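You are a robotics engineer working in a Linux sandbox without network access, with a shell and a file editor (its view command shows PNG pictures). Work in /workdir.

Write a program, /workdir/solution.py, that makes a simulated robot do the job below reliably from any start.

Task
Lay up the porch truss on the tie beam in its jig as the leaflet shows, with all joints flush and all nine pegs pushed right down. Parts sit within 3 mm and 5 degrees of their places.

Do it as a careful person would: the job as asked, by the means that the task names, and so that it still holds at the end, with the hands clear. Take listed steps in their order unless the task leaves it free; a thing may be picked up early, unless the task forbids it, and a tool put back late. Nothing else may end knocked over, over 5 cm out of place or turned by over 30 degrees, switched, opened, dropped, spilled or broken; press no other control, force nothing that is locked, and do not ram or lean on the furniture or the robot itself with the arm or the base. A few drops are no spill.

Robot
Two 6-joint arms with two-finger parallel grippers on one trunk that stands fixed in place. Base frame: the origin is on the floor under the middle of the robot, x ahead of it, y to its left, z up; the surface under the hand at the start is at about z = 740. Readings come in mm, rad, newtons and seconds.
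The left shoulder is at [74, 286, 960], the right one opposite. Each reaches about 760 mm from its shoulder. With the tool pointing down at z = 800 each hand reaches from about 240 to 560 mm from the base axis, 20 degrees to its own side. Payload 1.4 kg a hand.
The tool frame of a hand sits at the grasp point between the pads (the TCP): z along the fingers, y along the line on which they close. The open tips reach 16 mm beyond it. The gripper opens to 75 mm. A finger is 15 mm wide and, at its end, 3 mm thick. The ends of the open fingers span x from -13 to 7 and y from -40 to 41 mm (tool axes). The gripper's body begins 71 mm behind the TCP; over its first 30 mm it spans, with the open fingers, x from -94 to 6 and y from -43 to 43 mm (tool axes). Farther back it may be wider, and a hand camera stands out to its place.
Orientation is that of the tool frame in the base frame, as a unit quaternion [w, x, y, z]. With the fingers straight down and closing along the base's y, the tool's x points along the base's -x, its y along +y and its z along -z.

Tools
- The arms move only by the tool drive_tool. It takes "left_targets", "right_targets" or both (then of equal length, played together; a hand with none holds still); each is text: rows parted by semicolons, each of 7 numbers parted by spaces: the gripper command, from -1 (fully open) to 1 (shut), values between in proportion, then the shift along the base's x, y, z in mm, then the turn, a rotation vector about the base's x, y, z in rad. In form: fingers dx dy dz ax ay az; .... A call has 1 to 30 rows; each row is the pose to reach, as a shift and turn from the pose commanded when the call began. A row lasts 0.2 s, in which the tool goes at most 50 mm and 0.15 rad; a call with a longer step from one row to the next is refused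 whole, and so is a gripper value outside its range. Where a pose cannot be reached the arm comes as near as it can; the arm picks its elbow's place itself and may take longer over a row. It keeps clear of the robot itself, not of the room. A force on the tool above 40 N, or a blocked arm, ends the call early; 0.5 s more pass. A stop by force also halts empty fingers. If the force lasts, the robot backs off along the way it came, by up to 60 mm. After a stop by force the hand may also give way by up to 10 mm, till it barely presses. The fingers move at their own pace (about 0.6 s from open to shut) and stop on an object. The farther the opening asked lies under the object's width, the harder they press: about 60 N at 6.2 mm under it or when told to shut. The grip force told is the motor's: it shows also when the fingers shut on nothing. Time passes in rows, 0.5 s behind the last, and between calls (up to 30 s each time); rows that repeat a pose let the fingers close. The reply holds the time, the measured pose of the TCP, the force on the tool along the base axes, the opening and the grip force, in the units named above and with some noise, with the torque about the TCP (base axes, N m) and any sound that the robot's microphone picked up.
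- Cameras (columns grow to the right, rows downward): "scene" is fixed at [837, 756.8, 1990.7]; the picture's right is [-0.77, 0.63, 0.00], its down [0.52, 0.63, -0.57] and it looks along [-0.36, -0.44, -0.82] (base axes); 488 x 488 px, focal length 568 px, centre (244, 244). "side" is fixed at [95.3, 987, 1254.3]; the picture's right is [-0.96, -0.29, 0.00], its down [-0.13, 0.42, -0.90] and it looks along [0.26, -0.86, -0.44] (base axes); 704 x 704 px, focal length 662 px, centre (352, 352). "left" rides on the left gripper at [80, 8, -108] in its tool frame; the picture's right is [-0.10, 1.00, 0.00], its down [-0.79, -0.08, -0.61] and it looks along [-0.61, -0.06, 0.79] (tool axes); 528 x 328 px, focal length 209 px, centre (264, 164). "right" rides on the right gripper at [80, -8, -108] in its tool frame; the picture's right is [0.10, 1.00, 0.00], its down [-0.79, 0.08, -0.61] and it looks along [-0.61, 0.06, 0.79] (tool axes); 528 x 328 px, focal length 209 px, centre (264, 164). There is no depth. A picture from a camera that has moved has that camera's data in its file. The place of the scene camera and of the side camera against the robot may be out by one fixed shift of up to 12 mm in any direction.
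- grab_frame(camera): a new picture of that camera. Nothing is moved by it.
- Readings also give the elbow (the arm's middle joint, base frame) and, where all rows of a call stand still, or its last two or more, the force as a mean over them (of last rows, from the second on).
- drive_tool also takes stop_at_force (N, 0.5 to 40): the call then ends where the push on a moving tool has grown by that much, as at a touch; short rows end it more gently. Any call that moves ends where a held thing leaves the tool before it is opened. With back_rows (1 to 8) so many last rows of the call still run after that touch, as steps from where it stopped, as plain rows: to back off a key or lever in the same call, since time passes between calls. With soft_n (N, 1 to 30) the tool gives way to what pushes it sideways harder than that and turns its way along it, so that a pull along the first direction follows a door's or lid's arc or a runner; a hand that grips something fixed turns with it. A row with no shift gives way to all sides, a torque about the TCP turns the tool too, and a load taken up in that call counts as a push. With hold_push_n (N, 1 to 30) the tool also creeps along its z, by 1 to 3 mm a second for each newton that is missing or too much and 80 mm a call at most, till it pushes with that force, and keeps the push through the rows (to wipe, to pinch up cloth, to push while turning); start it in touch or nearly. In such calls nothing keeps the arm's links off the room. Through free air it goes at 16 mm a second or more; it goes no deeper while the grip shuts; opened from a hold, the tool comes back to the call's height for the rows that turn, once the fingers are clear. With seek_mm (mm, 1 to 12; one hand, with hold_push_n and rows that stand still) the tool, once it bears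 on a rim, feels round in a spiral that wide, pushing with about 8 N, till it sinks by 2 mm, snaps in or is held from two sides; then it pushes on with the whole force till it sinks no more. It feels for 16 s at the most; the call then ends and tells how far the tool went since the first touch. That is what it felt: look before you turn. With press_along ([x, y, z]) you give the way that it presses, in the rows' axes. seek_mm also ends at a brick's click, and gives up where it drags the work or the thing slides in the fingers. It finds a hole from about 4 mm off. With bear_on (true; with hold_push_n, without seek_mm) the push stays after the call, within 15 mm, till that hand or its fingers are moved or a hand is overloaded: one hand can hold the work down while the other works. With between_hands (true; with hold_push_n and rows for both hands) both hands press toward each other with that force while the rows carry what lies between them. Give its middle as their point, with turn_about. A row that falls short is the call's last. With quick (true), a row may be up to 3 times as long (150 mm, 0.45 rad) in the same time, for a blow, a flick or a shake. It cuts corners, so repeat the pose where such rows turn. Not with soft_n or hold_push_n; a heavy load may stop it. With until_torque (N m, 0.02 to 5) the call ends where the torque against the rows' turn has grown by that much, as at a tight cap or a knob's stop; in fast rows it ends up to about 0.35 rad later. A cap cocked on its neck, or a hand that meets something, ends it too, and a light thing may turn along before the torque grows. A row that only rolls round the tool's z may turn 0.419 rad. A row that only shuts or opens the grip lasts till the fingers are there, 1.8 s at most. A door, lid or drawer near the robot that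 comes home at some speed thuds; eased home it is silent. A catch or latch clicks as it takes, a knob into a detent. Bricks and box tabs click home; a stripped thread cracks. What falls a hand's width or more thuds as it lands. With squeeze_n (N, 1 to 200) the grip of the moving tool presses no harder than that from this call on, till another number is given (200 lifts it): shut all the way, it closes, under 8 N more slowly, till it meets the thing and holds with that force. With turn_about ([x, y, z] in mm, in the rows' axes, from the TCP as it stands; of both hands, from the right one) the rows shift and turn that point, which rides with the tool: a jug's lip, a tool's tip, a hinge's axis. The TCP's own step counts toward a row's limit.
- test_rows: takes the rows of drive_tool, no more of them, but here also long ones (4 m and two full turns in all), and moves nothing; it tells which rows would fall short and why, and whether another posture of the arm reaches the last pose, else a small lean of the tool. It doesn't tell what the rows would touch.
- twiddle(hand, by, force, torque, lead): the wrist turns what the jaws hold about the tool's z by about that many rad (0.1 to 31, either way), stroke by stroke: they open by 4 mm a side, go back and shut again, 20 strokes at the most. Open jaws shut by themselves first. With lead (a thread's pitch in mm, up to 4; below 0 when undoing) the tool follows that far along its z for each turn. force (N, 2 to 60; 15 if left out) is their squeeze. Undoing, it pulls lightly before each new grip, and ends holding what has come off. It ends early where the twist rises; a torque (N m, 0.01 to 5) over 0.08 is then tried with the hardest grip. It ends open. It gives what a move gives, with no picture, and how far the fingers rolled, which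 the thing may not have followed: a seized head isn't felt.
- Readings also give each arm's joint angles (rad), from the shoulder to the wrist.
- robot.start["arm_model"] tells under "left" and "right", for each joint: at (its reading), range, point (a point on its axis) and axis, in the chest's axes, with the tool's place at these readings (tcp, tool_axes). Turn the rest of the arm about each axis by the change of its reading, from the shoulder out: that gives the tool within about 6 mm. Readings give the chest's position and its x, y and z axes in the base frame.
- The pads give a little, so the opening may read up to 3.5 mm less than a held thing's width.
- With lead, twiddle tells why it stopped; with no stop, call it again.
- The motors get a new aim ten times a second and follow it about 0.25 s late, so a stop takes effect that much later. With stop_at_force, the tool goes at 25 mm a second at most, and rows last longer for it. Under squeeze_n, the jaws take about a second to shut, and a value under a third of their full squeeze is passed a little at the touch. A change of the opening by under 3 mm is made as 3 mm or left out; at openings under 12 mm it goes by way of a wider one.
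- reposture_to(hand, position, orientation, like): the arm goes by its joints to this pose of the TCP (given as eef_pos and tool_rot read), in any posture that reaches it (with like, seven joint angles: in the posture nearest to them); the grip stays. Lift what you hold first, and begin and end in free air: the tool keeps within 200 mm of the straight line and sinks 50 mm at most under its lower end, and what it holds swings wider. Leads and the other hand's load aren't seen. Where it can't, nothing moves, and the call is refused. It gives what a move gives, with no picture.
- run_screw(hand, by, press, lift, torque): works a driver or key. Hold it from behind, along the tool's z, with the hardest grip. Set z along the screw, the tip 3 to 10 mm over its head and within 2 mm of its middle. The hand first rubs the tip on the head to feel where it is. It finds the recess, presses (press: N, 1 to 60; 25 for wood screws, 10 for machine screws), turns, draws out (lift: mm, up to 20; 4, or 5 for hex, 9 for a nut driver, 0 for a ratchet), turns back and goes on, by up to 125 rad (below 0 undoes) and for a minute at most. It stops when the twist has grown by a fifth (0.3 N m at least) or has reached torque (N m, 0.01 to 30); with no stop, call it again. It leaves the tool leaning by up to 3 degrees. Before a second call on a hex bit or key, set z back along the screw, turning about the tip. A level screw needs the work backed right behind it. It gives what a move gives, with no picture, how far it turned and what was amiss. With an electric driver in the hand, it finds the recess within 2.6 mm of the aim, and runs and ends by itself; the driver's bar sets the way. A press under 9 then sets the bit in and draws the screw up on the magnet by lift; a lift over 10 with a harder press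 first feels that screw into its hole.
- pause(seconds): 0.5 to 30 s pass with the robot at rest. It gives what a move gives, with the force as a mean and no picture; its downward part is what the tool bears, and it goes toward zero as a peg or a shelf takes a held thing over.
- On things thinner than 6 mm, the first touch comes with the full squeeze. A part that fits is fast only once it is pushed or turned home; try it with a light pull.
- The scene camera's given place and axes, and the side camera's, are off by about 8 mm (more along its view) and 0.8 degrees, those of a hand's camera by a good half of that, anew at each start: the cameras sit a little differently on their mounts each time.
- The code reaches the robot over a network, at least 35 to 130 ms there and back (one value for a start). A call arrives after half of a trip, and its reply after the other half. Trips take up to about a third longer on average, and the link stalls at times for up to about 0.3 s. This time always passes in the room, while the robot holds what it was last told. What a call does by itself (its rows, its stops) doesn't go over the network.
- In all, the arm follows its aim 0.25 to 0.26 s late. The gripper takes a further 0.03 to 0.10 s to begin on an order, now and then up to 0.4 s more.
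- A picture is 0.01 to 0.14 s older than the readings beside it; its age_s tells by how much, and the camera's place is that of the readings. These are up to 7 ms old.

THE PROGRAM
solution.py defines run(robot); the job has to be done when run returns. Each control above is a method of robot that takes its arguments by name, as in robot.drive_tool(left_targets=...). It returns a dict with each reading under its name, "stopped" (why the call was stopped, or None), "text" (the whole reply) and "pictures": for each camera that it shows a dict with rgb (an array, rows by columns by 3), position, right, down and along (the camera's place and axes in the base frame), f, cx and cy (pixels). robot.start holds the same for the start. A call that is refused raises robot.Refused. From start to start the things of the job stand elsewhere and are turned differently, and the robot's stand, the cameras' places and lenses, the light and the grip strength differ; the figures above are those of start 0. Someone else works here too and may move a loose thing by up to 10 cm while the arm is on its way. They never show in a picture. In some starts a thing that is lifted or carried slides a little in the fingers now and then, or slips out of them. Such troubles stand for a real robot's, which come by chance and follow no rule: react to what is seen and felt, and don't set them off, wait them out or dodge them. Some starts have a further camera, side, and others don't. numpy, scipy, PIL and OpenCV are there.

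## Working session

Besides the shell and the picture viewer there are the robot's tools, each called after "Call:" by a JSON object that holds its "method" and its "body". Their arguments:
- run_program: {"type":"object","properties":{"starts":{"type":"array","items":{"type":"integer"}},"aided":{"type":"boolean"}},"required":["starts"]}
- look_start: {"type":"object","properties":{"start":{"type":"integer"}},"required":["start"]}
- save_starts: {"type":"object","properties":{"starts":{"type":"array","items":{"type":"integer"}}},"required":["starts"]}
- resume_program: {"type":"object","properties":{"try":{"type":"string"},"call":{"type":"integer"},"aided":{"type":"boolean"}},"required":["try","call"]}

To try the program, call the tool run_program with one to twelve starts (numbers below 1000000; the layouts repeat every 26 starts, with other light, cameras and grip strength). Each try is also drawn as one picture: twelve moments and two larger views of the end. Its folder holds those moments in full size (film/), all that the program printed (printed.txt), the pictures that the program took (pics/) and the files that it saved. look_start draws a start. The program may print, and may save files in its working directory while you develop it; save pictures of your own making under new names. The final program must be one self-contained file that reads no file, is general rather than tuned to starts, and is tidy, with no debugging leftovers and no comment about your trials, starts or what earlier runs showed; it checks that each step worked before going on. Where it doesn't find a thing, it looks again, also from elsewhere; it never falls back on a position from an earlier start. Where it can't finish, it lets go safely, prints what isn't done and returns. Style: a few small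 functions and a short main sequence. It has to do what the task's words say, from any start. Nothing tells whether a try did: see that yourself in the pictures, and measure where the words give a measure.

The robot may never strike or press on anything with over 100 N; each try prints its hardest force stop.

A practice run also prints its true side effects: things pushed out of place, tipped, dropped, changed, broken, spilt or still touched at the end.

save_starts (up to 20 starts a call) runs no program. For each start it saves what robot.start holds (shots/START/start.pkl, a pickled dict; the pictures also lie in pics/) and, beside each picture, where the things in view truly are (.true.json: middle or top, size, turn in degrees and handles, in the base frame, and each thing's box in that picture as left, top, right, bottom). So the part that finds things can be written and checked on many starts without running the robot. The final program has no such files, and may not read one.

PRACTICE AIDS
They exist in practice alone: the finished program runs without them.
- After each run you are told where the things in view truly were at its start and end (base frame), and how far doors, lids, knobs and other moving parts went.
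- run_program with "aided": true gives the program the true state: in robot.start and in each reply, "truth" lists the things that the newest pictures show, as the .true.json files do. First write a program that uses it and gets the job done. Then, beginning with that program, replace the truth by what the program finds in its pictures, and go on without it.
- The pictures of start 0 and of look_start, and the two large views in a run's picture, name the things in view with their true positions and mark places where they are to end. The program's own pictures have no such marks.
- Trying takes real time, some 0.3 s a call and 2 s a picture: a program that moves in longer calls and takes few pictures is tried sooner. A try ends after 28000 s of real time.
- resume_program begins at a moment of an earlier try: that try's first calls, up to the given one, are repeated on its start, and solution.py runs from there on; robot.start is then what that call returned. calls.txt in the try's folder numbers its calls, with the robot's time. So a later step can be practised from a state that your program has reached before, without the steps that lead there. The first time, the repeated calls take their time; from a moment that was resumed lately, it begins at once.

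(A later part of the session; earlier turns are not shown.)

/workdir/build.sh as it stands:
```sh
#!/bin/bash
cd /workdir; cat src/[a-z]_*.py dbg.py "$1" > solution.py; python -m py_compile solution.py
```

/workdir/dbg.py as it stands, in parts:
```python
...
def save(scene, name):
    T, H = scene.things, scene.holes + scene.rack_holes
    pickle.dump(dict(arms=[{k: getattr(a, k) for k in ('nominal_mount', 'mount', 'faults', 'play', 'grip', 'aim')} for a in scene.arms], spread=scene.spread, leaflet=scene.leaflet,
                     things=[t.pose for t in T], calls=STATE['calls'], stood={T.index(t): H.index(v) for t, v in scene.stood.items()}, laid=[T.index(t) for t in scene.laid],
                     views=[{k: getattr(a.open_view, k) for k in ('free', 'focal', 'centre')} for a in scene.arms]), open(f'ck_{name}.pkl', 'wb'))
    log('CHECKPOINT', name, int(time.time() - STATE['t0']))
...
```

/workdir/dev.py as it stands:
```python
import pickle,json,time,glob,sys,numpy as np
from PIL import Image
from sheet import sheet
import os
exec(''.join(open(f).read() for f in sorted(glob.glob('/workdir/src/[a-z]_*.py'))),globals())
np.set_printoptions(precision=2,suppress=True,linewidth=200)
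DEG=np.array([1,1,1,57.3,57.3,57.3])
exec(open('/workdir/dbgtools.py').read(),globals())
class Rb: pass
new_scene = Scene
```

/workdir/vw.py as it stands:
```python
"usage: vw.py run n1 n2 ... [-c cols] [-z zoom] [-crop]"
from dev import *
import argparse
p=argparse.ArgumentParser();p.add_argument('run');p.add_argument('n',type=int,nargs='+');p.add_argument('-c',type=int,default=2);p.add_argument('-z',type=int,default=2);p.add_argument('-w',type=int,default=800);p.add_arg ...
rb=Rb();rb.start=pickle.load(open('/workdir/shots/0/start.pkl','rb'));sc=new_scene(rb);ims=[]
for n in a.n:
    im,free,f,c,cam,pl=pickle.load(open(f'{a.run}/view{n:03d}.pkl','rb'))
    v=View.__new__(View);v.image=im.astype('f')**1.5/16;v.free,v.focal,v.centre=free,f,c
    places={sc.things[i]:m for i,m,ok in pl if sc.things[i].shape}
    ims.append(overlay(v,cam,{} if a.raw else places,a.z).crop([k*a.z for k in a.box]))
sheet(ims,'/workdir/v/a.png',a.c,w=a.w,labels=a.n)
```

View /workdir/v/a.png

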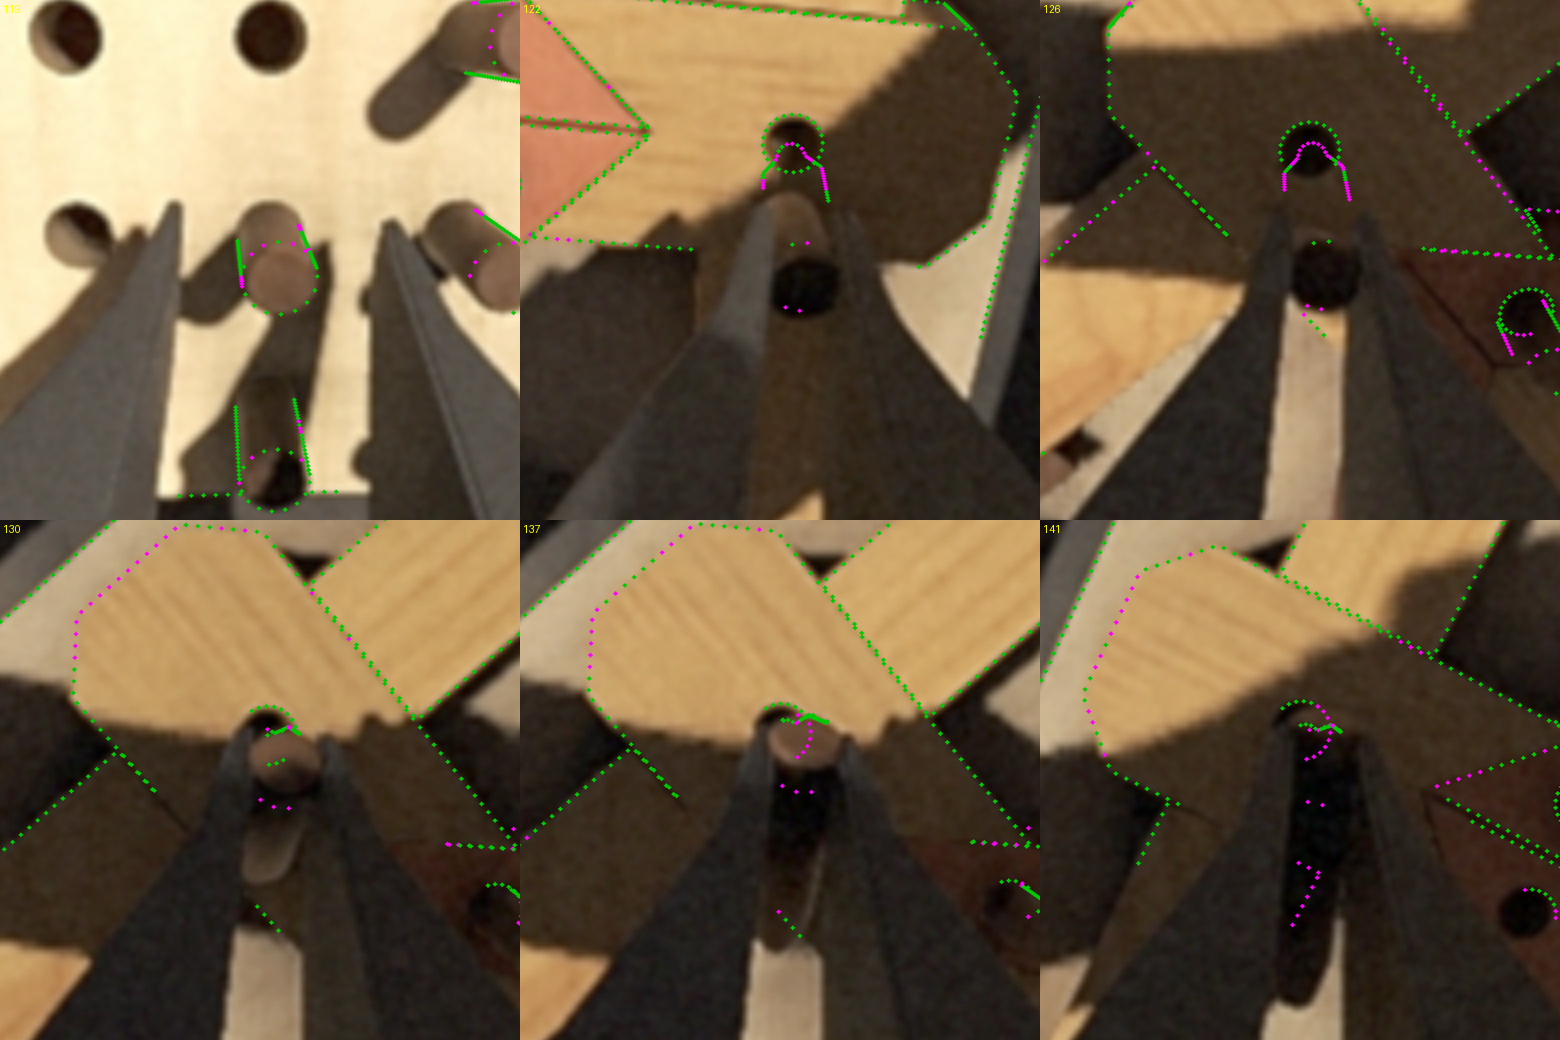

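```bash
cd /workdir && for s in 2 3; do awk '/MIMIC drop peg/{p=1} p' runs/025_start$s/log.txt | cut -c1-120 | head -22; done; awk '/MIMIC drop cleat/{p=1} /CHECKPOINT [67]/{p=0} p' runs/025_start0/log.txt | grep -v want | cut -c1-120 | head
```

```text
[340] MIMIC drop peg [ 565. -201.  924.]
[342] TROUBLE Trying again, as the right arm was stopped: mimic: it left the fingers.
[349]   search peg 0.54 [660.  74. 824.] 43.0 [ 0.91 -0.12  0.41] pic 109
[356]   search peg 0.43 [685.  92. 746.] -156.0 [ 1.  0. -0.] pic 111
[356]   search peg 0.52 [319.  23. 763.] 135.0 [ 0.92  0.08 -0.39] pic 111
[362]   search peg 0.38 [282. -12. 760.] -10.0 [ 0.97  0.16 -0.19] pic 113
[362]   search peg 0.54 [747. 126. 746.] 27.0 [1. 0. 0.] pic 113
[367]   search peg 0.39 [765. 148. 746.] 29.0 [ 1. -0. -0.] pic 115
[367]   search peg 0.53 [ 816. -296.  746.] 131.0 [ 1.  0. -0.] pic 115
[372]   search peg 0.45 [237.  70. 778.] -0.0 [0. 0. 1.] pic 117
[380]   search peg 0.49 [801. -54. 746.] -161.0 [ 1.  0. -0.] pic 119
[388]   search peg 0.48 [237.  69. 778.] 0.0 [0. 0. 1.] pic 121
[388]   search peg 0.45 [825. 147. 746.] 144.0 [ 1. -0. -0.] pic 121
[394]   search peg 0.43 [237.  70. 778.] 0.0 [0. 0. 1.] pic 123
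[394]   search peg 0.49 [750. 124. 746.] -155.0 [ 1.  0. -0.] pic 123
[398]   search peg 0.3 [709.  84. 746.] -2.0 [1. 0. 0.] pic 125
[398]   search peg 0.48 [263. 124. 748.] 112.0 [0.98 0.05 0.19] pic 125
[405]   search peg 0.59 [257. 101. 753.] 33.0 [0.99 0.13 0.08] pic 127
[405] TROUBLE Trying again, as there is no way to bring the peg to its place.
[410]   search peg 0.52 [252. 103. 757.] 60.0 [0.99 0.09 0.12] pic 129
[418]   search peg 0.54 [278.  69. 755.] 145.0 [ 1.  0. -0.] pic 131
[418]   search peg 0.51 [212. -13. 763.] 94.0 [ 0.99 -0.02 -0.16] pic 131
[357] MIMIC drop peg [355.  88. 948.]
[359] TROUBLE Trying again, as the right arm was stopped: mimic: it left the fingers.
[368]   search peg 0.52 [ 256. -182.  758.] 155.0 [ 0.95 -0.25  0.16] pic 114
[375]   search peg 0.39 [ 259. -157.  762.] 71.0 [0.97 0.06 0.22] pic 116
[375]   search peg 0.5 [226. -87. 750.] -113.0 [ 0.99 -0.03 -0.16] pic 116
[381]   search peg 0.3 [ 261. -116.  755.] -99.0 [ 1. -0. -0.] pic 118
[381]   search peg 0.58 [ 229. -121.  748.] -160.0 [0.99 0.12 0.05] pic 118
[385]   search peg 0.43 [ 223. -181.  754.] 151.0 [ 0.95  0.26 -0.16] pic 120
[385]   search peg 0.48 [ 244. -154.  755.] 86.0 [ 1. -0. -0.] pic 120
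[392]   search peg 0.47 [ 276. -160.  762.] 74.0 [ 0.97 -0.06 -0.22] pic 122
[402]   search peg 0.57 [ 270. -172.  763.] 98.0 [ 0.97  0.02 -0.24] pic 124
[412]   search peg 0.56 [ 260. -207.  763.] -91.0 [ 0.99  0.   -0.17] pic 126
[412]   search peg 0.53 [ 244. -154.  755.] 85.0 [ 1. -0. -0.] pic 126
[422]   search peg 0.55 [ 277. -181.  762.] 84.0 [ 0.97 -0.02 -0.24] pic 128
[422]   search peg 0.46 [531.  17. 746.] -47.0 [1. 0. 0.] pic 128
[430]   search peg 0.36 [499.  41. 746.] 65.0 [ 0.98 -0.21 -0.08] pic 130
[430]   search peg 0.44 [316.  80. 761.] 84.0 [1. 0. 0.] pic 130
[439]   search peg 0.6 [309.  45. 761.] -92.0 [0.98 0.02 0.2 ] pic 132
[439] TROUBLE Trying again, as there is no way to bring the peg to its place.
[447]   search peg 0.6 [ 554. -222.  746.] 141.0 [ 1. -0. -0.] pic 134
[454]   search peg 0.55 [ 582. -256.  772.] 67.0 [0.95 0.3  0.1 ] pic 136
[454]   search peg 0.58 [ 523. -275.  777.] 143.0 [ 0.98 -0.    0.21] pic 136
[406] MIMIC drop cleat [309.  30. 835.]
[408] TROUBLE Trying again, as the left arm was stopped: mimic: it left the fingers.
[420]   search cleat 0.72 [307.  32. 793.] 7.0 [-0. -0.  1.] pic 134
[428]   search cleat 0.73 [310.  28. 793.] 6.0 [ 0.01 -0.    1.  ] pic 136
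[428] == cleat right 36.8 0 0 True [ 338.31 -109.31  748.89]
[437]   off [-0.58 -0.41 -1.39  0.11 -0.1   0.3 ] s 0.84 pic 139
[438] closed 36.2
[445]   off [ 1.26 -0.87  0.65  0.25  0.01 -0.25] s 0.64 slid [ 0.35 -0.16 -0.07 -0.72 -0.27  0.16] pic 142
[453] SITS True 0.79 [ 0.72 -0.05 -0.04  0.12  0.01  0.25]
```

```bash
cd /workdir && python vw.py runs/025_start2 108 109 118 119 -raw -c 2 -w 700 && cp v/a.png v/b.png && python vw.py runs/025_start3 113 114 123 124 -raw -c 2 -w 700 && python -c "
from PIL import Image
a,b=Image.open('v/b.png'),Image.open('v/a.png');c=Image.new('RGB',(a.width,a.height+b.height));c.paste(a,(0,0));c.paste(b,(0,a.height));c.save('v/a.png')"
```

```text
(no output)
```

View /workdir/v/a.png

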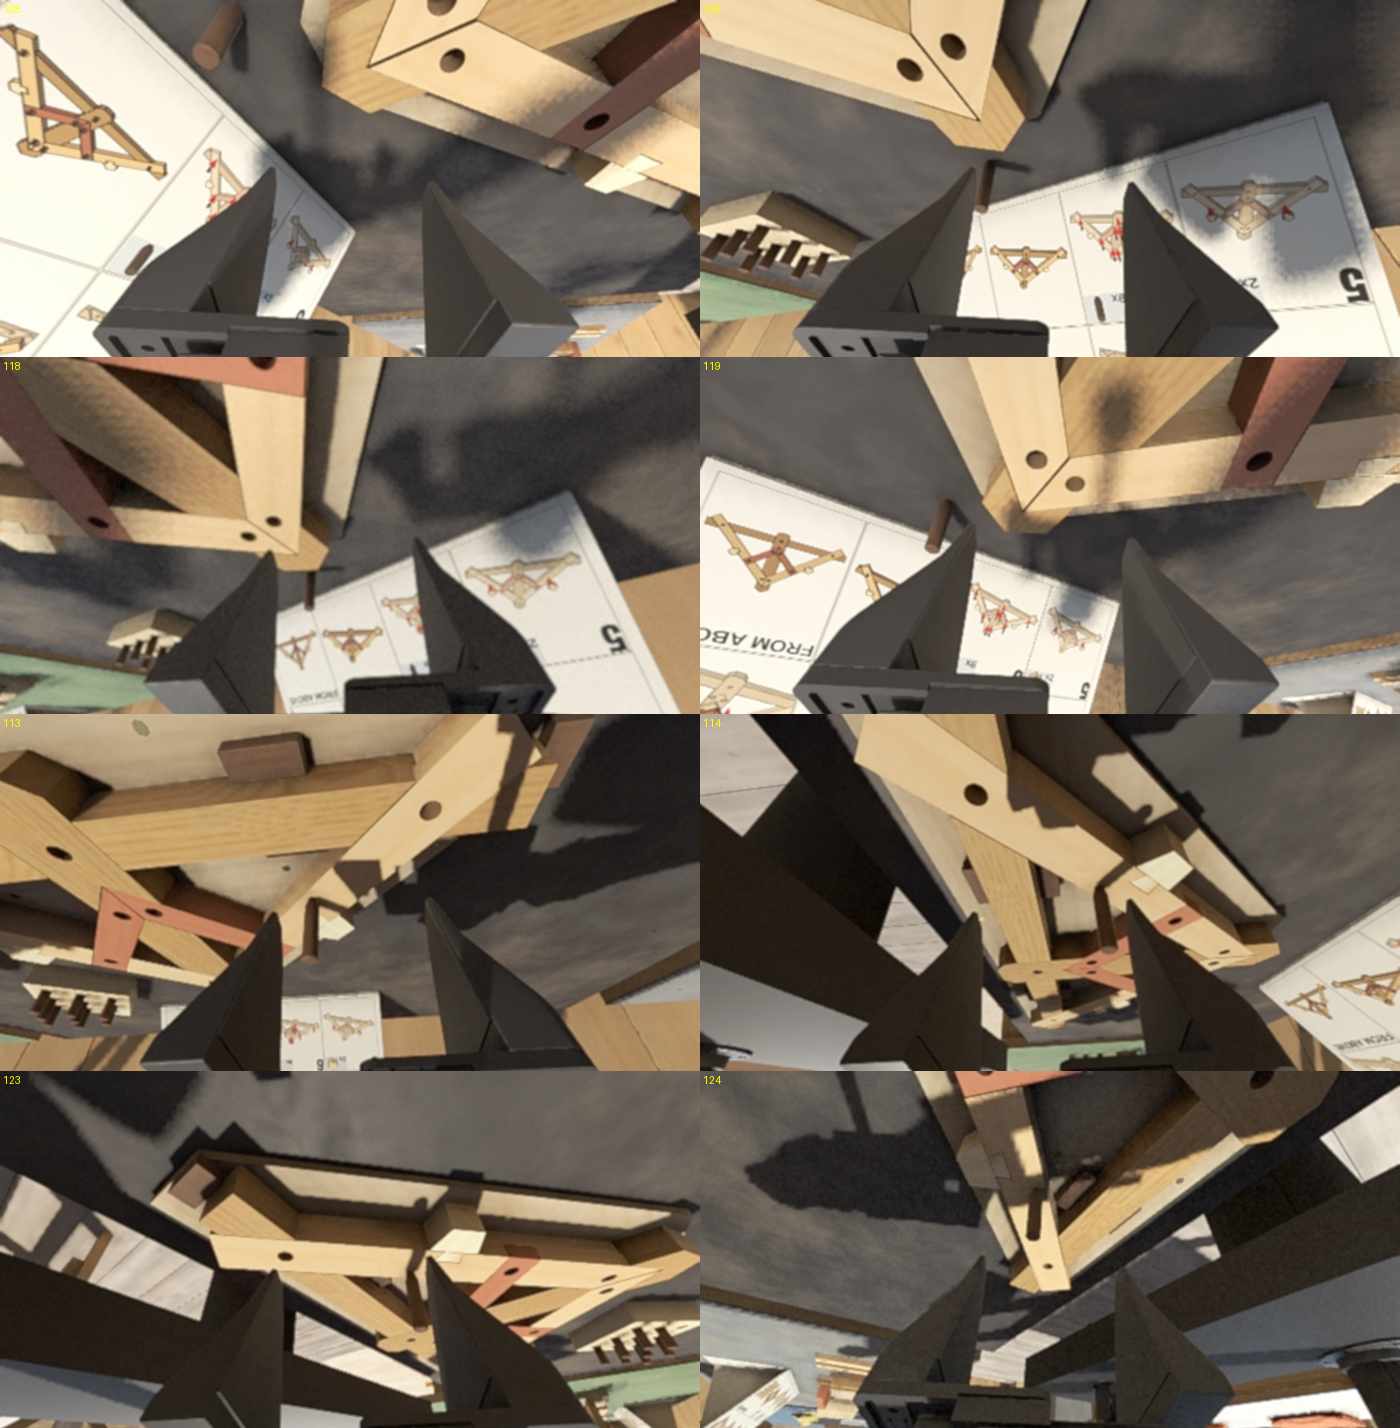

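```bash
cd /workdir
./build.sh x4.py && echo built
```

```text
built
```

Call:
{"method": "run_program", "body": {"starts": [85,86,87,88,89,92,94,96,100,101,102,103]}}

```text
start 85: the program ran to its end; ended at 847 s after 494 calls; force stops 0; side effects: none; picture: runs/026_start85/film.png
truly, at the start (base frame, mm): wide king post middle [450.0, 457.0, 755.0], turned -11.0 degrees; long rafter middle [516.0, 194.0, 755.0], turned 135.0 degrees; long rafter middle [520.0, -197.0, 755.0], turned -135.0 degrees; red strut middle [330.0, -409.0, 755.0], turned -15.0 degrees; red strut middle [537.0, -480.0, 755.0], turned 179.0 degrees; dovetailed cleat middle [520.0, 258.0, 755.0], turned -74.0 degrees; dovetailed cleat middle [626.0, 170.0, 755.0], turned -52.0 degrees; short peg middle [533.0, -304.0, 775.0], turned -62.0 degrees; short peg middle [550.0, -336.0, 775.0], turned -62.0 degrees; short peg middle [566.0, -368.0, 775.0], turned -62.0 degrees; short peg middle [565.0, -288.0, 775.0], turned -62.0 degrees; short peg middle [581.0, -319.0, 775.0], turned -62.0 degrees; short peg middle [598.0, -351.0, 775.0], turned -62.0 degrees; short peg middle [597.0, -271.0, 775.0], turned -62.0 degrees; short peg middle [613.0, -303.0, 775.0], turned -62.0 degrees; short peg middle [630.0, -335.0, 775.0], turned -62.0 degrees
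truly, at the end (base frame, mm): wide king post middle [454.0, -10.0, 764.0], turned 0.0 degrees; long rafter middle [438.0, 117.0, 764.0], turned 135.0 degrees; long rafter middle [438.0, -137.0, 764.0], turned -135.0 degrees; red strut middle [433.0, 37.0, 764.0], turned 45.0 degrees; red strut middle [433.0, -56.0, 764.0], turned -45.0 degrees; dovetailed cleat middle [446.0, 144.0, 764.0], turned -45.0 degrees; dovetailed cleat middle [447.0, -164.0, 764.0], turned -135.0 degrees; short peg middle [335.0, -240.0, 777.0], turned -63.0 degrees; short peg middle [475.0, -99.0, 777.0], turned 139.0 degrees; short peg middle [401.0, -24.0, 777.0], turned -19.0 degrees; short peg middle [551.0, -24.0, 776.0], turned -39.0 degrees; short peg middle [335.0, -10.0, 777.0], turned -41.0 degrees; short peg middle [401.0, 5.0, 776.0], turned -67.0 degrees; short peg middle [551.0, 4.0, 777.0], turned -47.0 degrees; short peg middle [476.0, 80.0, 776.0], turned -62.0 degrees; short peg middle [334.0, 220.0, 776.0], turned 56.0 degrees
The truss is laid up and pegged.

start 86: the program ran to its end; ended at 833 s after 495 calls; force stops 0; side effects: none; picture: runs/026_start86/film.png
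truly, at the start (base frame, mm): wide king post middle [394.0, 426.0, 755.0], turned 3.0 degrees; long rafter middle [491.0, 159.0, 755.0], turned 123.0 degrees; long rafter middle [467.0, -248.0, 755.0], turned -134.0 degrees; red strut middle [328.0, -532.0, 755.0], turned 110.0 degrees; red strut middle [584.0, -596.0, 755.0], turned 110.0 degrees; dovetailed cleat middle [500.0, 282.0, 755.0], turned -80.0 degrees; dovetailed cleat middle [545.0, 180.0, 755.0], turned -62.0 degrees; short peg middle [467.0, -348.0, 775.0], turned -54.0 degrees; short peg middle [488.0, -377.0, 775.0], turned -54.0 degrees; short peg middle [509.0, -406.0, 775.0], turned -54.0 degrees; short peg middle [496.0, -327.0, 775.0], turned -54.0 degrees; short peg middle [517.0, -356.0, 775.0], turned -54.0 degrees; short peg middle [538.0, -385.0, 775.0], turned -54.0 degrees; short peg middle [526.0, -306.0, 775.0], turned -54.0 degrees; short peg middle [547.0, -335.0, 775.0], turned -54.0 degrees; short peg middle [568.0, -364.0, 775.0], turned -54.0 degrees
truly, at the end (base frame, mm): wide king post middle [404.0, -60.0, 764.0], turned 0.0 degrees; long rafter middle [388.0, 67.0, 764.0], turned 135.0 degrees; long rafter middle [388.0, -188.0, 764.0], turned -135.0 degrees; red strut middle [383.0, -14.0, 764.0], turned 45.0 degrees; red strut middle [383.0, -107.0, 764.0], turned -45.0 degrees; dovetailed cleat middle [398.0, 94.0, 764.0], turned -45.0 degrees; dovetailed cleat middle [397.0, -215.0, 764.0], turned -134.0 degrees; short peg middle [285.0, -291.0, 777.0], turned -53.0 degrees; short peg middle [426.0, -150.0, 777.0], turned -56.0 degrees; short peg middle [285.0, -60.0, 777.0], turned 148.0 degrees; short peg middle [500.0, -74.0, 776.0], turned 37.0 degrees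; short peg middle [351.0, -74.0, 777.0], turned -31.0 degrees; short peg middle [501.0, -46.0, 777.0], turned -30.0 degrees; short peg middle [351.0, -46.0, 776.0], turned -9.0 degrees; short peg middle [426.0, 29.0, 776.0], turned -31.0 degrees; short peg middle [285.0, 170.0, 777.0], turned 15.0 degrees
The truss is laid up and pegged.

start 87: the program ran to its end; ended at 827 s after 474 calls; force stops 0; side effects: none; picture: runs/026_start87/film.png
truly, at the start (base frame, mm): wide king post middle [357.0, 466.0, 755.0], turned 22.0 degrees; long rafter middle [431.0, 181.0, 755.0], turned 125.0 degrees; long rafter middle [416.0, -265.0, 755.0], turned -135.0 degrees; red strut middle [521.0, -549.0, 755.0], turned 40.0 degrees; red strut middle [273.0, -538.0, 755.0], turned 177.0 degrees; dovetailed cleat middle [353.0, 210.0, 755.0], turned -84.0 degrees; dovetailed cleat middle [476.0, 232.0, 755.0], turned -101.0 degrees; short peg middle [489.0, -308.0, 775.0], turned -91.0 degrees; short peg middle [489.0, -344.0, 775.0], turned -91.0 degrees; short peg middle [488.0, -380.0, 775.0], turned -91.0 degrees; short peg middle [525.0, -308.0, 775.0], turned -91.0 degrees; short peg middle [525.0, -344.0, 775.0], turned -91.0 degrees; short peg middle [524.0, -380.0, 775.0], turned -91.0 degrees; short peg middle [561.0, -309.0, 775.0], turned -91.0 degrees; short peg middle [561.0, -345.0, 775.0], turned -91.0 degrees; short peg middle [560.0, -381.0, 775.0], turned -91.0 degrees
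truly, at the end (base frame, mm): wide king post middle [354.0, -60.0, 764.0], turned 0.0 degrees; long rafter middle [338.0, 67.0, 764.0], turned 135.0 degrees; long rafter middle [337.0, -187.0, 764.0], turned -135.0 degrees; red strut middle [333.0, -13.0, 764.0], turned 45.0 degrees; red strut middle [333.0, -106.0, 764.0], turned -45.0 degrees; dovetailed cleat middle [346.0, -214.0, 764.0], turned -135.0 degrees; dovetailed cleat middle [347.0, 95.0, 764.0], turned -43.0 degrees; short peg middle [234.0, -290.0, 777.0], turned -91.0 degrees; short peg middle [375.0, -149.0, 776.0], turned -47.0 degrees; short peg middle [450.0, -74.0, 776.0], turned 133.0 degrees; short peg middle [301.0, -74.0, 776.0], turned 133.0 degrees; short peg middle [235.0, -60.0, 776.0], turned -114.0 degrees; short peg middle [451.0, -46.0, 777.0], turned -46.0 degrees; short peg middle [301.0, -46.0, 777.0], turned 20.0 degrees; short peg middle [376.0, 29.0, 776.0], turned -25.0 degrees; short peg middle [235.0, 170.0, 776.0], turned -1.0 degrees
The truss is laid up and pegged.

start 88: the program ran to its end; ended at 847 s after 512 calls; force stops 0; side effects: none; picture: runs/026_start88/film.png
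truly, at the start (base frame, mm): wide king post middle [448.0, 497.0, 755.0], turned 15.0 degrees; long rafter middle [516.0, 194.0, 755.0], turned 135.0 degrees; long rafter middle [516.0, -215.0, 755.0], turned -135.0 degrees; red strut middle [454.0, -526.0, 755.0], turned -116.0 degrees; red strut middle [601.0, -493.0, 755.0], turned -7.0 degrees; dovetailed cleat middle [429.0, 344.0, 755.0], turned -66.0 degrees; dovetailed cleat middle [639.0, 226.0, 755.0], turned -62.0 degrees; short peg middle [552.0, -287.0, 775.0], turned -113.0 degrees; short peg middle [539.0, -320.0, 775.0], turned -113.0 degrees; short peg middle [525.0, -354.0, 775.0], turned -113.0 degrees; short peg middle [586.0, -301.0, 775.0], turned -113.0 degrees; short peg middle [572.0, -334.0, 775.0], turned -113.0 degrees; short peg middle [558.0, -368.0, 775.0], turned -113.0 degrees; short peg middle [619.0, -315.0, 775.0], turned -113.0 degrees; short peg middle [605.0, -348.0, 775.0], turned -113.0 degrees; short peg middle [591.0, -381.0, 775.0], turned -113.0 degrees
truly, at the end (base frame, mm): wide king post middle [454.0, -10.0, 764.0], turned 0.0 degrees; long rafter middle [438.0, 117.0, 764.0], turned 135.0 degrees; long rafter middle [438.0, -138.0, 764.0], turned -135.0 degrees; red strut middle [433.0, 36.0, 764.0], turned 45.0 degrees; red strut middle [433.0, -57.0, 764.0], turned -45.0 degrees; dovetailed cleat middle [447.0, 144.0, 764.0], turned -45.0 degrees; dovetailed cleat middle [446.0, -165.0, 764.0], turned -137.0 degrees; short peg middle [551.0, -25.0, 777.0], turned -86.0 degrees; short peg middle [475.0, -100.0, 777.0], turned -89.0 degrees; short peg middle [334.0, -240.0, 777.0], turned 90.0 degrees; short peg middle [551.0, 4.0, 776.0], turned -87.0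 degrees; short peg middle [335.0, -10.0, 777.0], turned 135.0 degrees; short peg middle [401.0, -25.0, 777.0], turned -68.0 degrees; short peg middle [335.0, 220.0, 776.0], turned -20.0 degrees; short peg middle [476.0, 79.0, 777.0], turned -62.0 degrees; short peg middle [401.0, 4.0, 777.0], turned -134.0 degrees
The truss is laid up and pegged.

start 89: the program ran to its end; ended at 880 s after 522 calls; force stops 0; side effects: none; picture: runs/026_start89/film.png
truly, at the start (base frame, mm): wide king post middle [430.0, 351.0, 755.0], turned -22.0 degrees; long rafter middle [651.0, 214.0, 755.0], turned -90.0 degrees; long rafter middle [521.0, -302.0, 755.0], turned -136.0 degrees; red strut middle [312.0, -570.0, 755.0], turned 58.0 degrees; red strut middle [514.0, -616.0, 755.0], turned -175.0 degrees; dovetailed cleat middle [445.0, 168.0, 755.0], turned -25.0 degrees; dovetailed cleat middle [548.0, 209.0, 755.0], turned -82.0 degrees; short peg middle [510.0, -425.0, 775.0], turned -130.0 degrees; short peg middle [487.0, -453.0, 775.0], turned -130.0 degrees; short peg middle [464.0, -481.0, 775.0], turned -130.0 degrees; short peg middle [537.0, -448.0, 775.0], turned -130.0 degrees; short peg middle [514.0, -476.0, 775.0], turned -130.0 degrees; short peg middle [491.0, -504.0, 775.0], turned -130.0 degrees; short peg middle [565.0, -471.0, 775.0], turned -130.0 degrees; short peg middle [542.0, -499.0, 775.0], turned -130.0 degrees; short peg middle [519.0, -527.0, 775.0], turned -130.0 degrees
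truly, at the end (base frame, mm): wide king post middle [454.0, -110.0, 764.0], turned 0.0 degrees; long rafter middle [438.0, 17.0, 764.0], turned 135.0 degrees; long rafter middle [438.0, -237.0, 764.0], turned -135.0 degrees; red strut middle [433.0, -64.0, 764.0], turned 45.0 degrees; red strut middle [432.0, -156.0, 764.0], turned -45.0 degrees; dovetailed cleat middle [447.0, -264.0, 764.0], turned -134.0 degrees; dovetailed cleat middle [448.0, 44.0, 764.0], turned -45.0 degrees; short peg middle [551.0, -124.0, 777.0], turned -85.0 degrees; short peg middle [475.0, -199.0, 777.0], turned 73.0 degrees; short peg middle [335.0, -341.0, 777.0], turned -62.0 degrees; short peg middle [551.0, -97.0, 776.0], turned -107.0 degrees; short peg middle [335.0, -110.0, 776.0], turned -175.0 degrees; short peg middle [400.0, -124.0, 776.0], turned 96.0 degrees; short peg middle [335.0, 120.0, 776.0], turned -40.0 degrees; short peg middle [476.0, -21.0, 776.0], turned -152.0 degrees; short peg middle [401.0, -96.0, 777.0], turned -61.0 degrees
The truss is laid up and pegged.

start 92: the program ran to its end; ended at 1027 s after 607 calls; force stops 0; side effects: none; picture: runs/026_start92/film.png
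truly, at the start (base frame, mm): wide king post middle [408.0, 465.0, 755.0], turned -2.0 degrees; long rafter middle [484.0, 230.0, 755.0], turned 131.0 degrees; long rafter middle [466.0, -165.0, 755.0], turned -135.0 degrees; red strut middle [400.0, -512.0, 755.0], turned -5.0 degrees; red strut middle [278.0, -394.0, 755.0], turned 30.0 degrees; dovetailed cleat middle [495.0, 367.0, 755.0], turned -75.0 degrees; dovetailed cleat middle [426.0, 569.0, 755.0], turned 171.0 degrees; short peg middle [521.0, -265.0, 775.0], turned -76.0 degrees; short peg middle [529.0, -299.0, 775.0], turned -76.0 degrees; short peg middle [538.0, -334.0, 775.0], turned -76.0 degrees; short peg middle [555.0, -256.0, 775.0], turned -76.0 degrees; short peg middle [564.0, -290.0, 775.0], turned -76.0 degrees; short peg middle [573.0, -325.0, 775.0], turned -76.0 degrees; short peg middle [590.0, -247.0, 775.0], turned -76.0 degrees; short peg middle [599.0, -282.0, 775.0], turned -76.0 degrees; short peg middle [608.0, -316.0, 775.0], turned -76.0 degrees
truly, at the end (base frame, mm): wide king post middle [404.0, 40.0, 764.0], turned 0.0 degrees; long rafter middle [388.0, 168.0, 764.0], turned 135.0 degrees; long rafter middle [388.0, -87.0, 764.0], turned -135.0 degrees; red strut middle [383.0, 87.0, 764.0], turned 46.0 degrees; red strut middle [383.0, -7.0, 764.0], turned -45.0 degrees; dovetailed cleat middle [397.0, -115.0, 764.0], turned -136.0 degrees; dovetailed cleat middle [397.0, 194.0, 764.0], turned -45.0 degrees; short peg middle [285.0, -190.0, 776.0], turned -8.0 degrees; short peg middle [426.0, -49.0, 777.0], turned -165.0 degrees; short peg middle [501.0, 26.0, 776.0], turned -53.0 degrees; short peg middle [351.0, 26.0, 777.0], turned 15.0 degrees; short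 peg middle [285.0, 40.0, 777.0], turned 105.0 degrees; short peg middle [501.0, 55.0, 777.0], turned -8.0 degrees; short peg middle [351.0, 54.0, 776.0], turned 123.0 degrees; short peg middle [425.0, 130.0, 777.0], turned -52.0 degrees; short peg middle [285.0, 270.0, 777.0], turned 60.0 degrees
The truss is laid up and pegged.

start 94: the program ran to its end; ended at 866 s after 509 calls; force stops 0; side effects: none; picture: runs/026_start94/film.png
truly, at the start (base frame, mm): wide king post middle [433.0, 347.0, 755.0], turned 168.0 degrees; long rafter middle [475.0, 58.0, 755.0], turned 133.0 degrees; long rafter middle [474.0, -292.0, 755.0], turned -135.0 degrees; red strut middle [290.0, -516.0, 755.0], turned -2.0 degrees; red strut middle [409.0, -603.0, 755.0], turned 173.0 degrees; dovetailed cleat middle [533.0, 232.0, 755.0], turned -72.0 degrees; dovetailed cleat middle [603.0, 69.0, 755.0], turned -128.0 degrees; short peg middle [467.0, -450.0, 775.0], turned -70.0 degrees; short peg middle [479.0, -483.0, 775.0], turned -70.0 degrees; short peg middle [492.0, -517.0, 775.0], turned -70.0 degrees; short peg middle [500.0, -437.0, 775.0], turned -70.0 degrees; short peg middle [513.0, -471.0, 775.0], turned -70.0 degrees; short peg middle [525.0, -505.0, 775.0], turned -70.0 degrees; short peg middle [534.0, -425.0, 775.0], turned -70.0 degrees; short peg middle [547.0, -459.0, 775.0], turned -70.0 degrees; short peg middle [559.0, -492.0, 775.0], turned -70.0 degrees
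truly, at the end (base frame, mm): wide king post middle [404.0, -110.0, 764.0], turned 0.0 degrees; long rafter middle [388.0, 17.0, 764.0], turned 135.0 degrees; long rafter middle [388.0, -237.0, 764.0], turned -135.0 degrees; red strut middle [383.0, -63.0, 764.0], turned 45.0 degrees; red strut middle [383.0, -156.0, 764.0], turned -45.0 degrees; dovetailed cleat middle [397.0, 44.0, 764.0], turned -45.0 degrees; dovetailed cleat middle [398.0, -265.0, 764.0], turned -134.0 degrees; short peg middle [285.0, -340.0, 776.0], turned 132.0 degrees; short peg middle [426.0, -199.0, 776.0], turned 153.0 degrees; short peg middle [500.0, -124.0, 776.0], turned -48.0 degrees; short peg middle [350.0, -124.0, 777.0], turned 130.0 degrees; short peg middle [285.0, -110.0, 777.0], turned -140.0 degrees; short peg middle [501.0, -95.0, 776.0], turned -25.0 degrees; short peg middle [351.0, -96.0, 776.0], turned 151.0 degrees; short peg middle [426.0, -20.0, 777.0], turned 19.0 degrees; short peg middle [285.0, 120.0, 777.0], turned 20.0 degrees
The truss is laid up and pegged.

start 96: the program ran to its end; ended at 1059 s after 570 calls; force stops 0; side effects: none; picture: runs/026_start96/film.png
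truly, at the start (base frame, mm): wide king post middle [377.0, 590.0, 755.0], turned 3.0 degrees; long rafter middle [467.0, 351.0, 755.0], turned 134.0 degrees; long rafter middle [473.0, -39.0, 755.0], turned -134.0 degrees; red strut middle [369.0, -395.0, 755.0], turned 109.0 degrees; red strut middle [619.0, -317.0, 755.0], turned 166.0 degrees; dovetailed cleat middle [545.0, 481.0, 755.0], turned -67.0 degrees; dovetailed cleat middle [459.0, 482.0, 755.0], turned -78.0 degrees; short peg middle [529.0, -103.0, 775.0], turned -119.0 degrees; short peg middle [511.0, -134.0, 775.0], turned -119.0 degrees; short peg middle [494.0, -166.0, 775.0], turned -119.0 degrees; short peg middle [560.0, -121.0, 775.0], turned -119.0 degrees; short peg middle [543.0, -152.0, 775.0], turned -119.0 degrees; short peg middle [525.0, -183.0, 775.0], turned -119.0 degrees; short peg middle [592.0, -138.0, 775.0], turned -119.0 degrees; short peg middle [574.0, -170.0, 775.0], turned -119.0 degrees; short peg middle [556.0, -201.0, 775.0], turned -119.0 degrees
truly, at the end (base frame, mm): wide king post middle [403.0, 140.0, 764.0], turned 0.0 degrees; long rafter middle [388.0, 267.0, 764.0], turned 135.0 degrees; long rafter middle [387.0, 12.0, 764.0], turned -135.0 degrees; red strut middle [383.0, 186.0, 764.0], turned 45.0 degrees; red strut middle [383.0, 93.0, 764.0], turned -45.0 degrees; dovetailed cleat middle [396.0, -15.0, 764.0], turned -136.0 degrees; dovetailed cleat middle [398.0, 294.0, 764.0], turned -45.0 degrees; short peg middle [501.0, 154.0, 776.0], turned -32.0 degrees; short peg middle [500.0, 126.0, 776.0], turned -143.0 degrees; short peg middle [285.0, -91.0, 776.0], turned 84.0 degrees; short peg middle [426.0, 230.0, 776.0], turned -141.0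 degrees; short peg middle [351.0, 126.0, 776.0], turned -53.0 degrees; short peg middle [426.0, 50.0, 777.0], turned 128.0 degrees; short peg middle [285.0, 370.0, 777.0], turned -117.0 degrees; short peg middle [351.0, 154.0, 777.0], turned -142.0 degrees; short peg middle [285.0, 139.0, 777.0], turned -29.0 degrees
The truss is laid up and pegged.

start 100: the program ran to its end; ended at 770 s after 463 calls; force stops 0; side effects: none; picture: runs/026_start100/film.png
truly, at the start (base frame, mm): wide king post middle [383.0, 271.0, 755.0], turned -10.0 degrees; long rafter middle [581.0, 136.0, 755.0], turned 174.0 degrees; long rafter middle [416.0, -315.0, 755.0], turned -135.0 degrees; red strut middle [270.0, -518.0, 755.0], turned 9.0 degrees; red strut middle [325.0, -656.0, 755.0], turned -32.0 degrees; dovetailed cleat middle [566.0, -54.0, 755.0], turned 95.0 degrees; dovetailed cleat middle [419.0, 383.0, 755.0], turned -18.0 degrees; short peg middle [485.0, -392.0, 775.0], turned -104.0 degrees; short peg middle [476.0, -427.0, 775.0], turned -104.0 degrees; short peg middle [467.0, -462.0, 775.0], turned -104.0 degrees; short peg middle [520.0, -401.0, 775.0], turned -104.0 degrees; short peg middle [511.0, -436.0, 775.0], turned -104.0 degrees; short peg middle [502.0, -471.0, 775.0], turned -104.0 degrees; short peg middle [555.0, -410.0, 775.0], turned -104.0 degrees; short peg middle [546.0, -445.0, 775.0], turned -104.0 degrees; short peg middle [537.0, -480.0, 775.0], turned -104.0 degrees
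truly, at the end (base frame, mm): wide king post middle [354.0, -110.0, 764.0], turned 0.0 degrees; long rafter middle [338.0, 18.0, 764.0], turned 135.0 degrees; long rafter middle [338.0, -237.0, 764.0], turned -135.0 degrees; red strut middle [333.0, -63.0, 764.0], turned 45.0 degrees; red strut middle [334.0, -156.0, 764.0], turned -45.0 degrees; dovetailed cleat middle [348.0, -264.0, 764.0], turned -136.0 degrees; dovetailed cleat middle [348.0, 45.0, 764.0], turned -46.0 degrees; short peg middle [235.0, -340.0, 777.0], turned -59.0 degrees; short peg middle [376.0, -199.0, 777.0], turned -127.0 degrees; short peg middle [302.0, -124.0, 777.0], turned -171.0 degrees; short peg middle [235.0, -110.0, 777.0], turned 10.0 degrees; short peg middle [451.0, -124.0, 777.0], turned -36.0 degrees; short peg middle [451.0, -95.0, 776.0], turned 143.0 degrees; short peg middle [301.0, -96.0, 777.0], turned -149.0 degrees; short peg middle [376.0, -20.0, 776.0], turned 145.0 degrees; short peg middle [234.0, 120.0, 776.0], turned -59.0 degrees
The truss is laid up and pegged.

start 101: the program ran to its end; ended at 868 s after 501 calls; force stops 0; side effects: none; picture: runs/026_start101/film.png
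truly, at the start (base frame, mm): wide king post middle [475.0, 271.0, 755.0], turned 3.0 degrees; long rafter middle [438.0, 31.0, 755.0], turned 127.0 degrees; long rafter middle [416.0, -365.0, 755.0], turned -135.0 degrees; red strut middle [419.0, -678.0, 755.0], turned 24.0 degrees; red strut middle [217.0, -658.0, 755.0], turned 130.0 degrees; dovetailed cleat middle [429.0, 142.0, 755.0], turned -76.0 degrees; dovetailed cleat middle [530.0, 63.0, 755.0], turned -121.0 degrees; short peg middle [420.0, -452.0, 775.0], turned -125.0 degrees; short peg middle [399.0, -481.0, 775.0], turned -125.0 degrees; short peg middle [378.0, -511.0, 775.0], turned -125.0 degrees; short peg middle [449.0, -473.0, 775.0], turned -125.0 degrees; short peg middle [428.0, -502.0, 775.0], turned -125.0 degrees; short peg middle [408.0, -532.0, 775.0], turned -125.0 degrees; short peg middle [479.0, -494.0, 775.0], turned -125.0 degrees; short peg middle [458.0, -523.0, 775.0], turned -125.0 degrees; short peg middle [437.0, -552.0, 775.0], turned -125.0 degrees
truly, at the end (base frame, mm): wide king post middle [354.0, -160.0, 764.0], turned 0.0 degrees; long rafter middle [338.0, -33.0, 764.0], turned 135.0 degrees; long rafter middle [337.0, -288.0, 764.0], turned -135.0 degrees; red strut middle [333.0, -114.0, 764.0], turned 45.0 degrees; red strut middle [333.0, -207.0, 764.0], turned -45.0 degrees; dovetailed cleat middle [347.0, -7.0, 764.0], turned -45.0 degrees; dovetailed cleat middle [346.0, -315.0, 764.0], turned -136.0 degrees; short peg middle [301.0, -175.0, 776.0], turned -126.0 degrees; short peg middle [375.0, -250.0, 777.0], turned -170.0 degrees; short peg middle [234.0, -391.0, 777.0], turned -126.0 degrees; short peg middle [301.0, -146.0, 777.0], turned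 -57.0 degrees; short peg middle [235.0, -160.0, 777.0], turned -79.0 degrees; short peg middle [450.0, -175.0, 776.0], turned 145.0 degrees; short peg middle [235.0, 70.0, 777.0], turned 143.0 degrees; short peg middle [377.0, -72.0, 776.0], turned -58.0 degrees; short peg middle [451.0, -146.0, 777.0], turned -81.0 degrees
The truss is laid up and pegged.

start 102: the program ran to its end; ended at 875 s after 505 calls; force stops 0; side effects: none; picture: runs/026_start102/film.png
truly, at the start (base frame, mm): wide king post middle [359.0, 279.0, 755.0], turned -6.0 degrees; long rafter middle [487.0, 66.0, 755.0], turned 138.0 degrees; long rafter middle [493.0, -345.0, 755.0], turned -138.0 degrees; red strut middle [527.0, -703.0, 755.0], turned 11.0 degrees; red strut middle [335.0, -591.0, 755.0], turned -34.0 degrees; dovetailed cleat middle [553.0, 166.0, 755.0], turned -78.0 degrees; dovetailed cleat middle [458.0, 185.0, 755.0], turned -98.0 degrees; short peg middle [453.0, -528.0, 775.0], turned -67.0 degrees; short peg middle [467.0, -561.0, 775.0], turned -67.0 degrees; short peg middle [482.0, -594.0, 775.0], turned -67.0 degrees; short peg middle [486.0, -513.0, 775.0], turned -67.0 degrees; short peg middle [500.0, -546.0, 775.0], turned -67.0 degrees; short peg middle [515.0, -579.0, 775.0], turned -67.0 degrees; short peg middle [519.0, -499.0, 775.0], turned -67.0 degrees; short peg middle [533.0, -532.0, 775.0], turned -67.0 degrees; short peg middle [548.0, -565.0, 775.0], turned -67.0 degrees
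truly, at the end (base frame, mm): wide king post middle [404.0, -160.0, 764.0], turned 0.0 degrees; long rafter middle [388.0, -33.0, 764.0], turned 135.0 degrees; long rafter middle [388.0, -287.0, 764.0], turned -135.0 degrees; red strut middle [383.0, -114.0, 764.0], turned 45.0 degrees; red strut middle [383.0, -206.0, 764.0], turned -45.0 degrees; dovetailed cleat middle [398.0, -314.0, 764.0], turned -134.0 degrees; dovetailed cleat middle [396.0, -6.0, 764.0], turned -45.0 degrees; short peg middle [286.0, -391.0, 776.0], turned -133.0 degrees; short peg middle [501.0, -174.0, 776.0], turned -20.0 degrees; short peg middle [501.0, -145.0, 777.0], turned -22.0 degrees; short peg middle [426.0, -249.0, 776.0], turned -134.0 degrees; short peg middle [285.0, -160.0, 777.0], turned 28.0 degrees; short peg middle [425.0, -70.0, 776.0], turned -66.0 degrees; short peg middle [351.0, -174.0, 777.0], turned -89.0 degrees; short peg middle [351.0, -146.0, 776.0], turned -67.0 degrees; short peg middle [284.0, 70.0, 777.0], turned 19.0 degrees
The truss is laid up and pegged.

start 103: the program ran to its end; ended at 785 s after 464 calls; force stops 0; side effects: none; picture: runs/026_start103/film.png
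truly, at the start (base frame, mm): wide king post middle [484.0, 445.0, 755.0], turned 29.0 degrees; long rafter middle [463.0, 159.0, 755.0], turned 131.0 degrees; long rafter middle [475.0, -246.0, 755.0], turned -132.0 degrees; red strut middle [326.0, -502.0, 755.0], turned 5.0 degrees; red strut middle [313.0, -583.0, 755.0], turned -15.0 degrees; dovetailed cleat middle [460.0, 285.0, 755.0], turned -75.0 degrees; dovetailed cleat middle [543.0, 230.0, 755.0], turned -60.0 degrees; short peg middle [468.0, -365.0, 775.0], turned -104.0 degrees; short peg middle [459.0, -400.0, 775.0], turned -104.0 degrees; short peg middle [450.0, -435.0, 775.0], turned -104.0 degrees; short peg middle [502.0, -374.0, 775.0], turned -104.0 degrees; short peg middle [494.0, -409.0, 775.0], turned -104.0 degrees; short peg middle [485.0, -444.0, 775.0], turned -104.0 degrees; short peg middle [537.0, -383.0, 775.0], turned -104.0 degrees; short peg middle [529.0, -418.0, 775.0], turned -104.0 degrees; short peg middle [520.0, -453.0, 775.0], turned -104.0 degrees
truly, at the end (base frame, mm): wide king post middle [404.0, -60.0, 764.0], turned 0.0 degrees; long rafter middle [387.0, 68.0, 764.0], turned 135.0 degrees; long rafter middle [387.0, -187.0, 764.0], turned -135.0 degrees; red strut middle [382.0, -13.0, 764.0], turned 45.0 degrees; red strut middle [382.0, -106.0, 764.0], turned -45.0 degrees; dovetailed cleat middle [397.0, 95.0, 764.0], turned -45.0 degrees; dovetailed cleat middle [397.0, -214.0, 764.0], turned -135.0 degrees; short peg middle [350.0, -74.0, 776.0], turned -127.0 degrees; short peg middle [285.0, -290.0, 777.0], turned 9.0 degrees; short peg middle [425.0, -149.0, 777.0], turned -14.0 degrees; short peg middle [285.0, -60.0, 777.0], turned -126.0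 degrees; short peg middle [500.0, -74.0, 776.0], turned -59.0 degrees; short peg middle [351.0, -45.0, 777.0], turned -103.0 degrees; short peg middle [425.0, 30.0, 776.0], turned 168.0 degrees; short peg middle [500.0, -45.0, 777.0], turned -82.0 degrees; short peg middle [284.0, 170.0, 776.0], turned -37.0 degrees
The truss is laid up and pegged.
```

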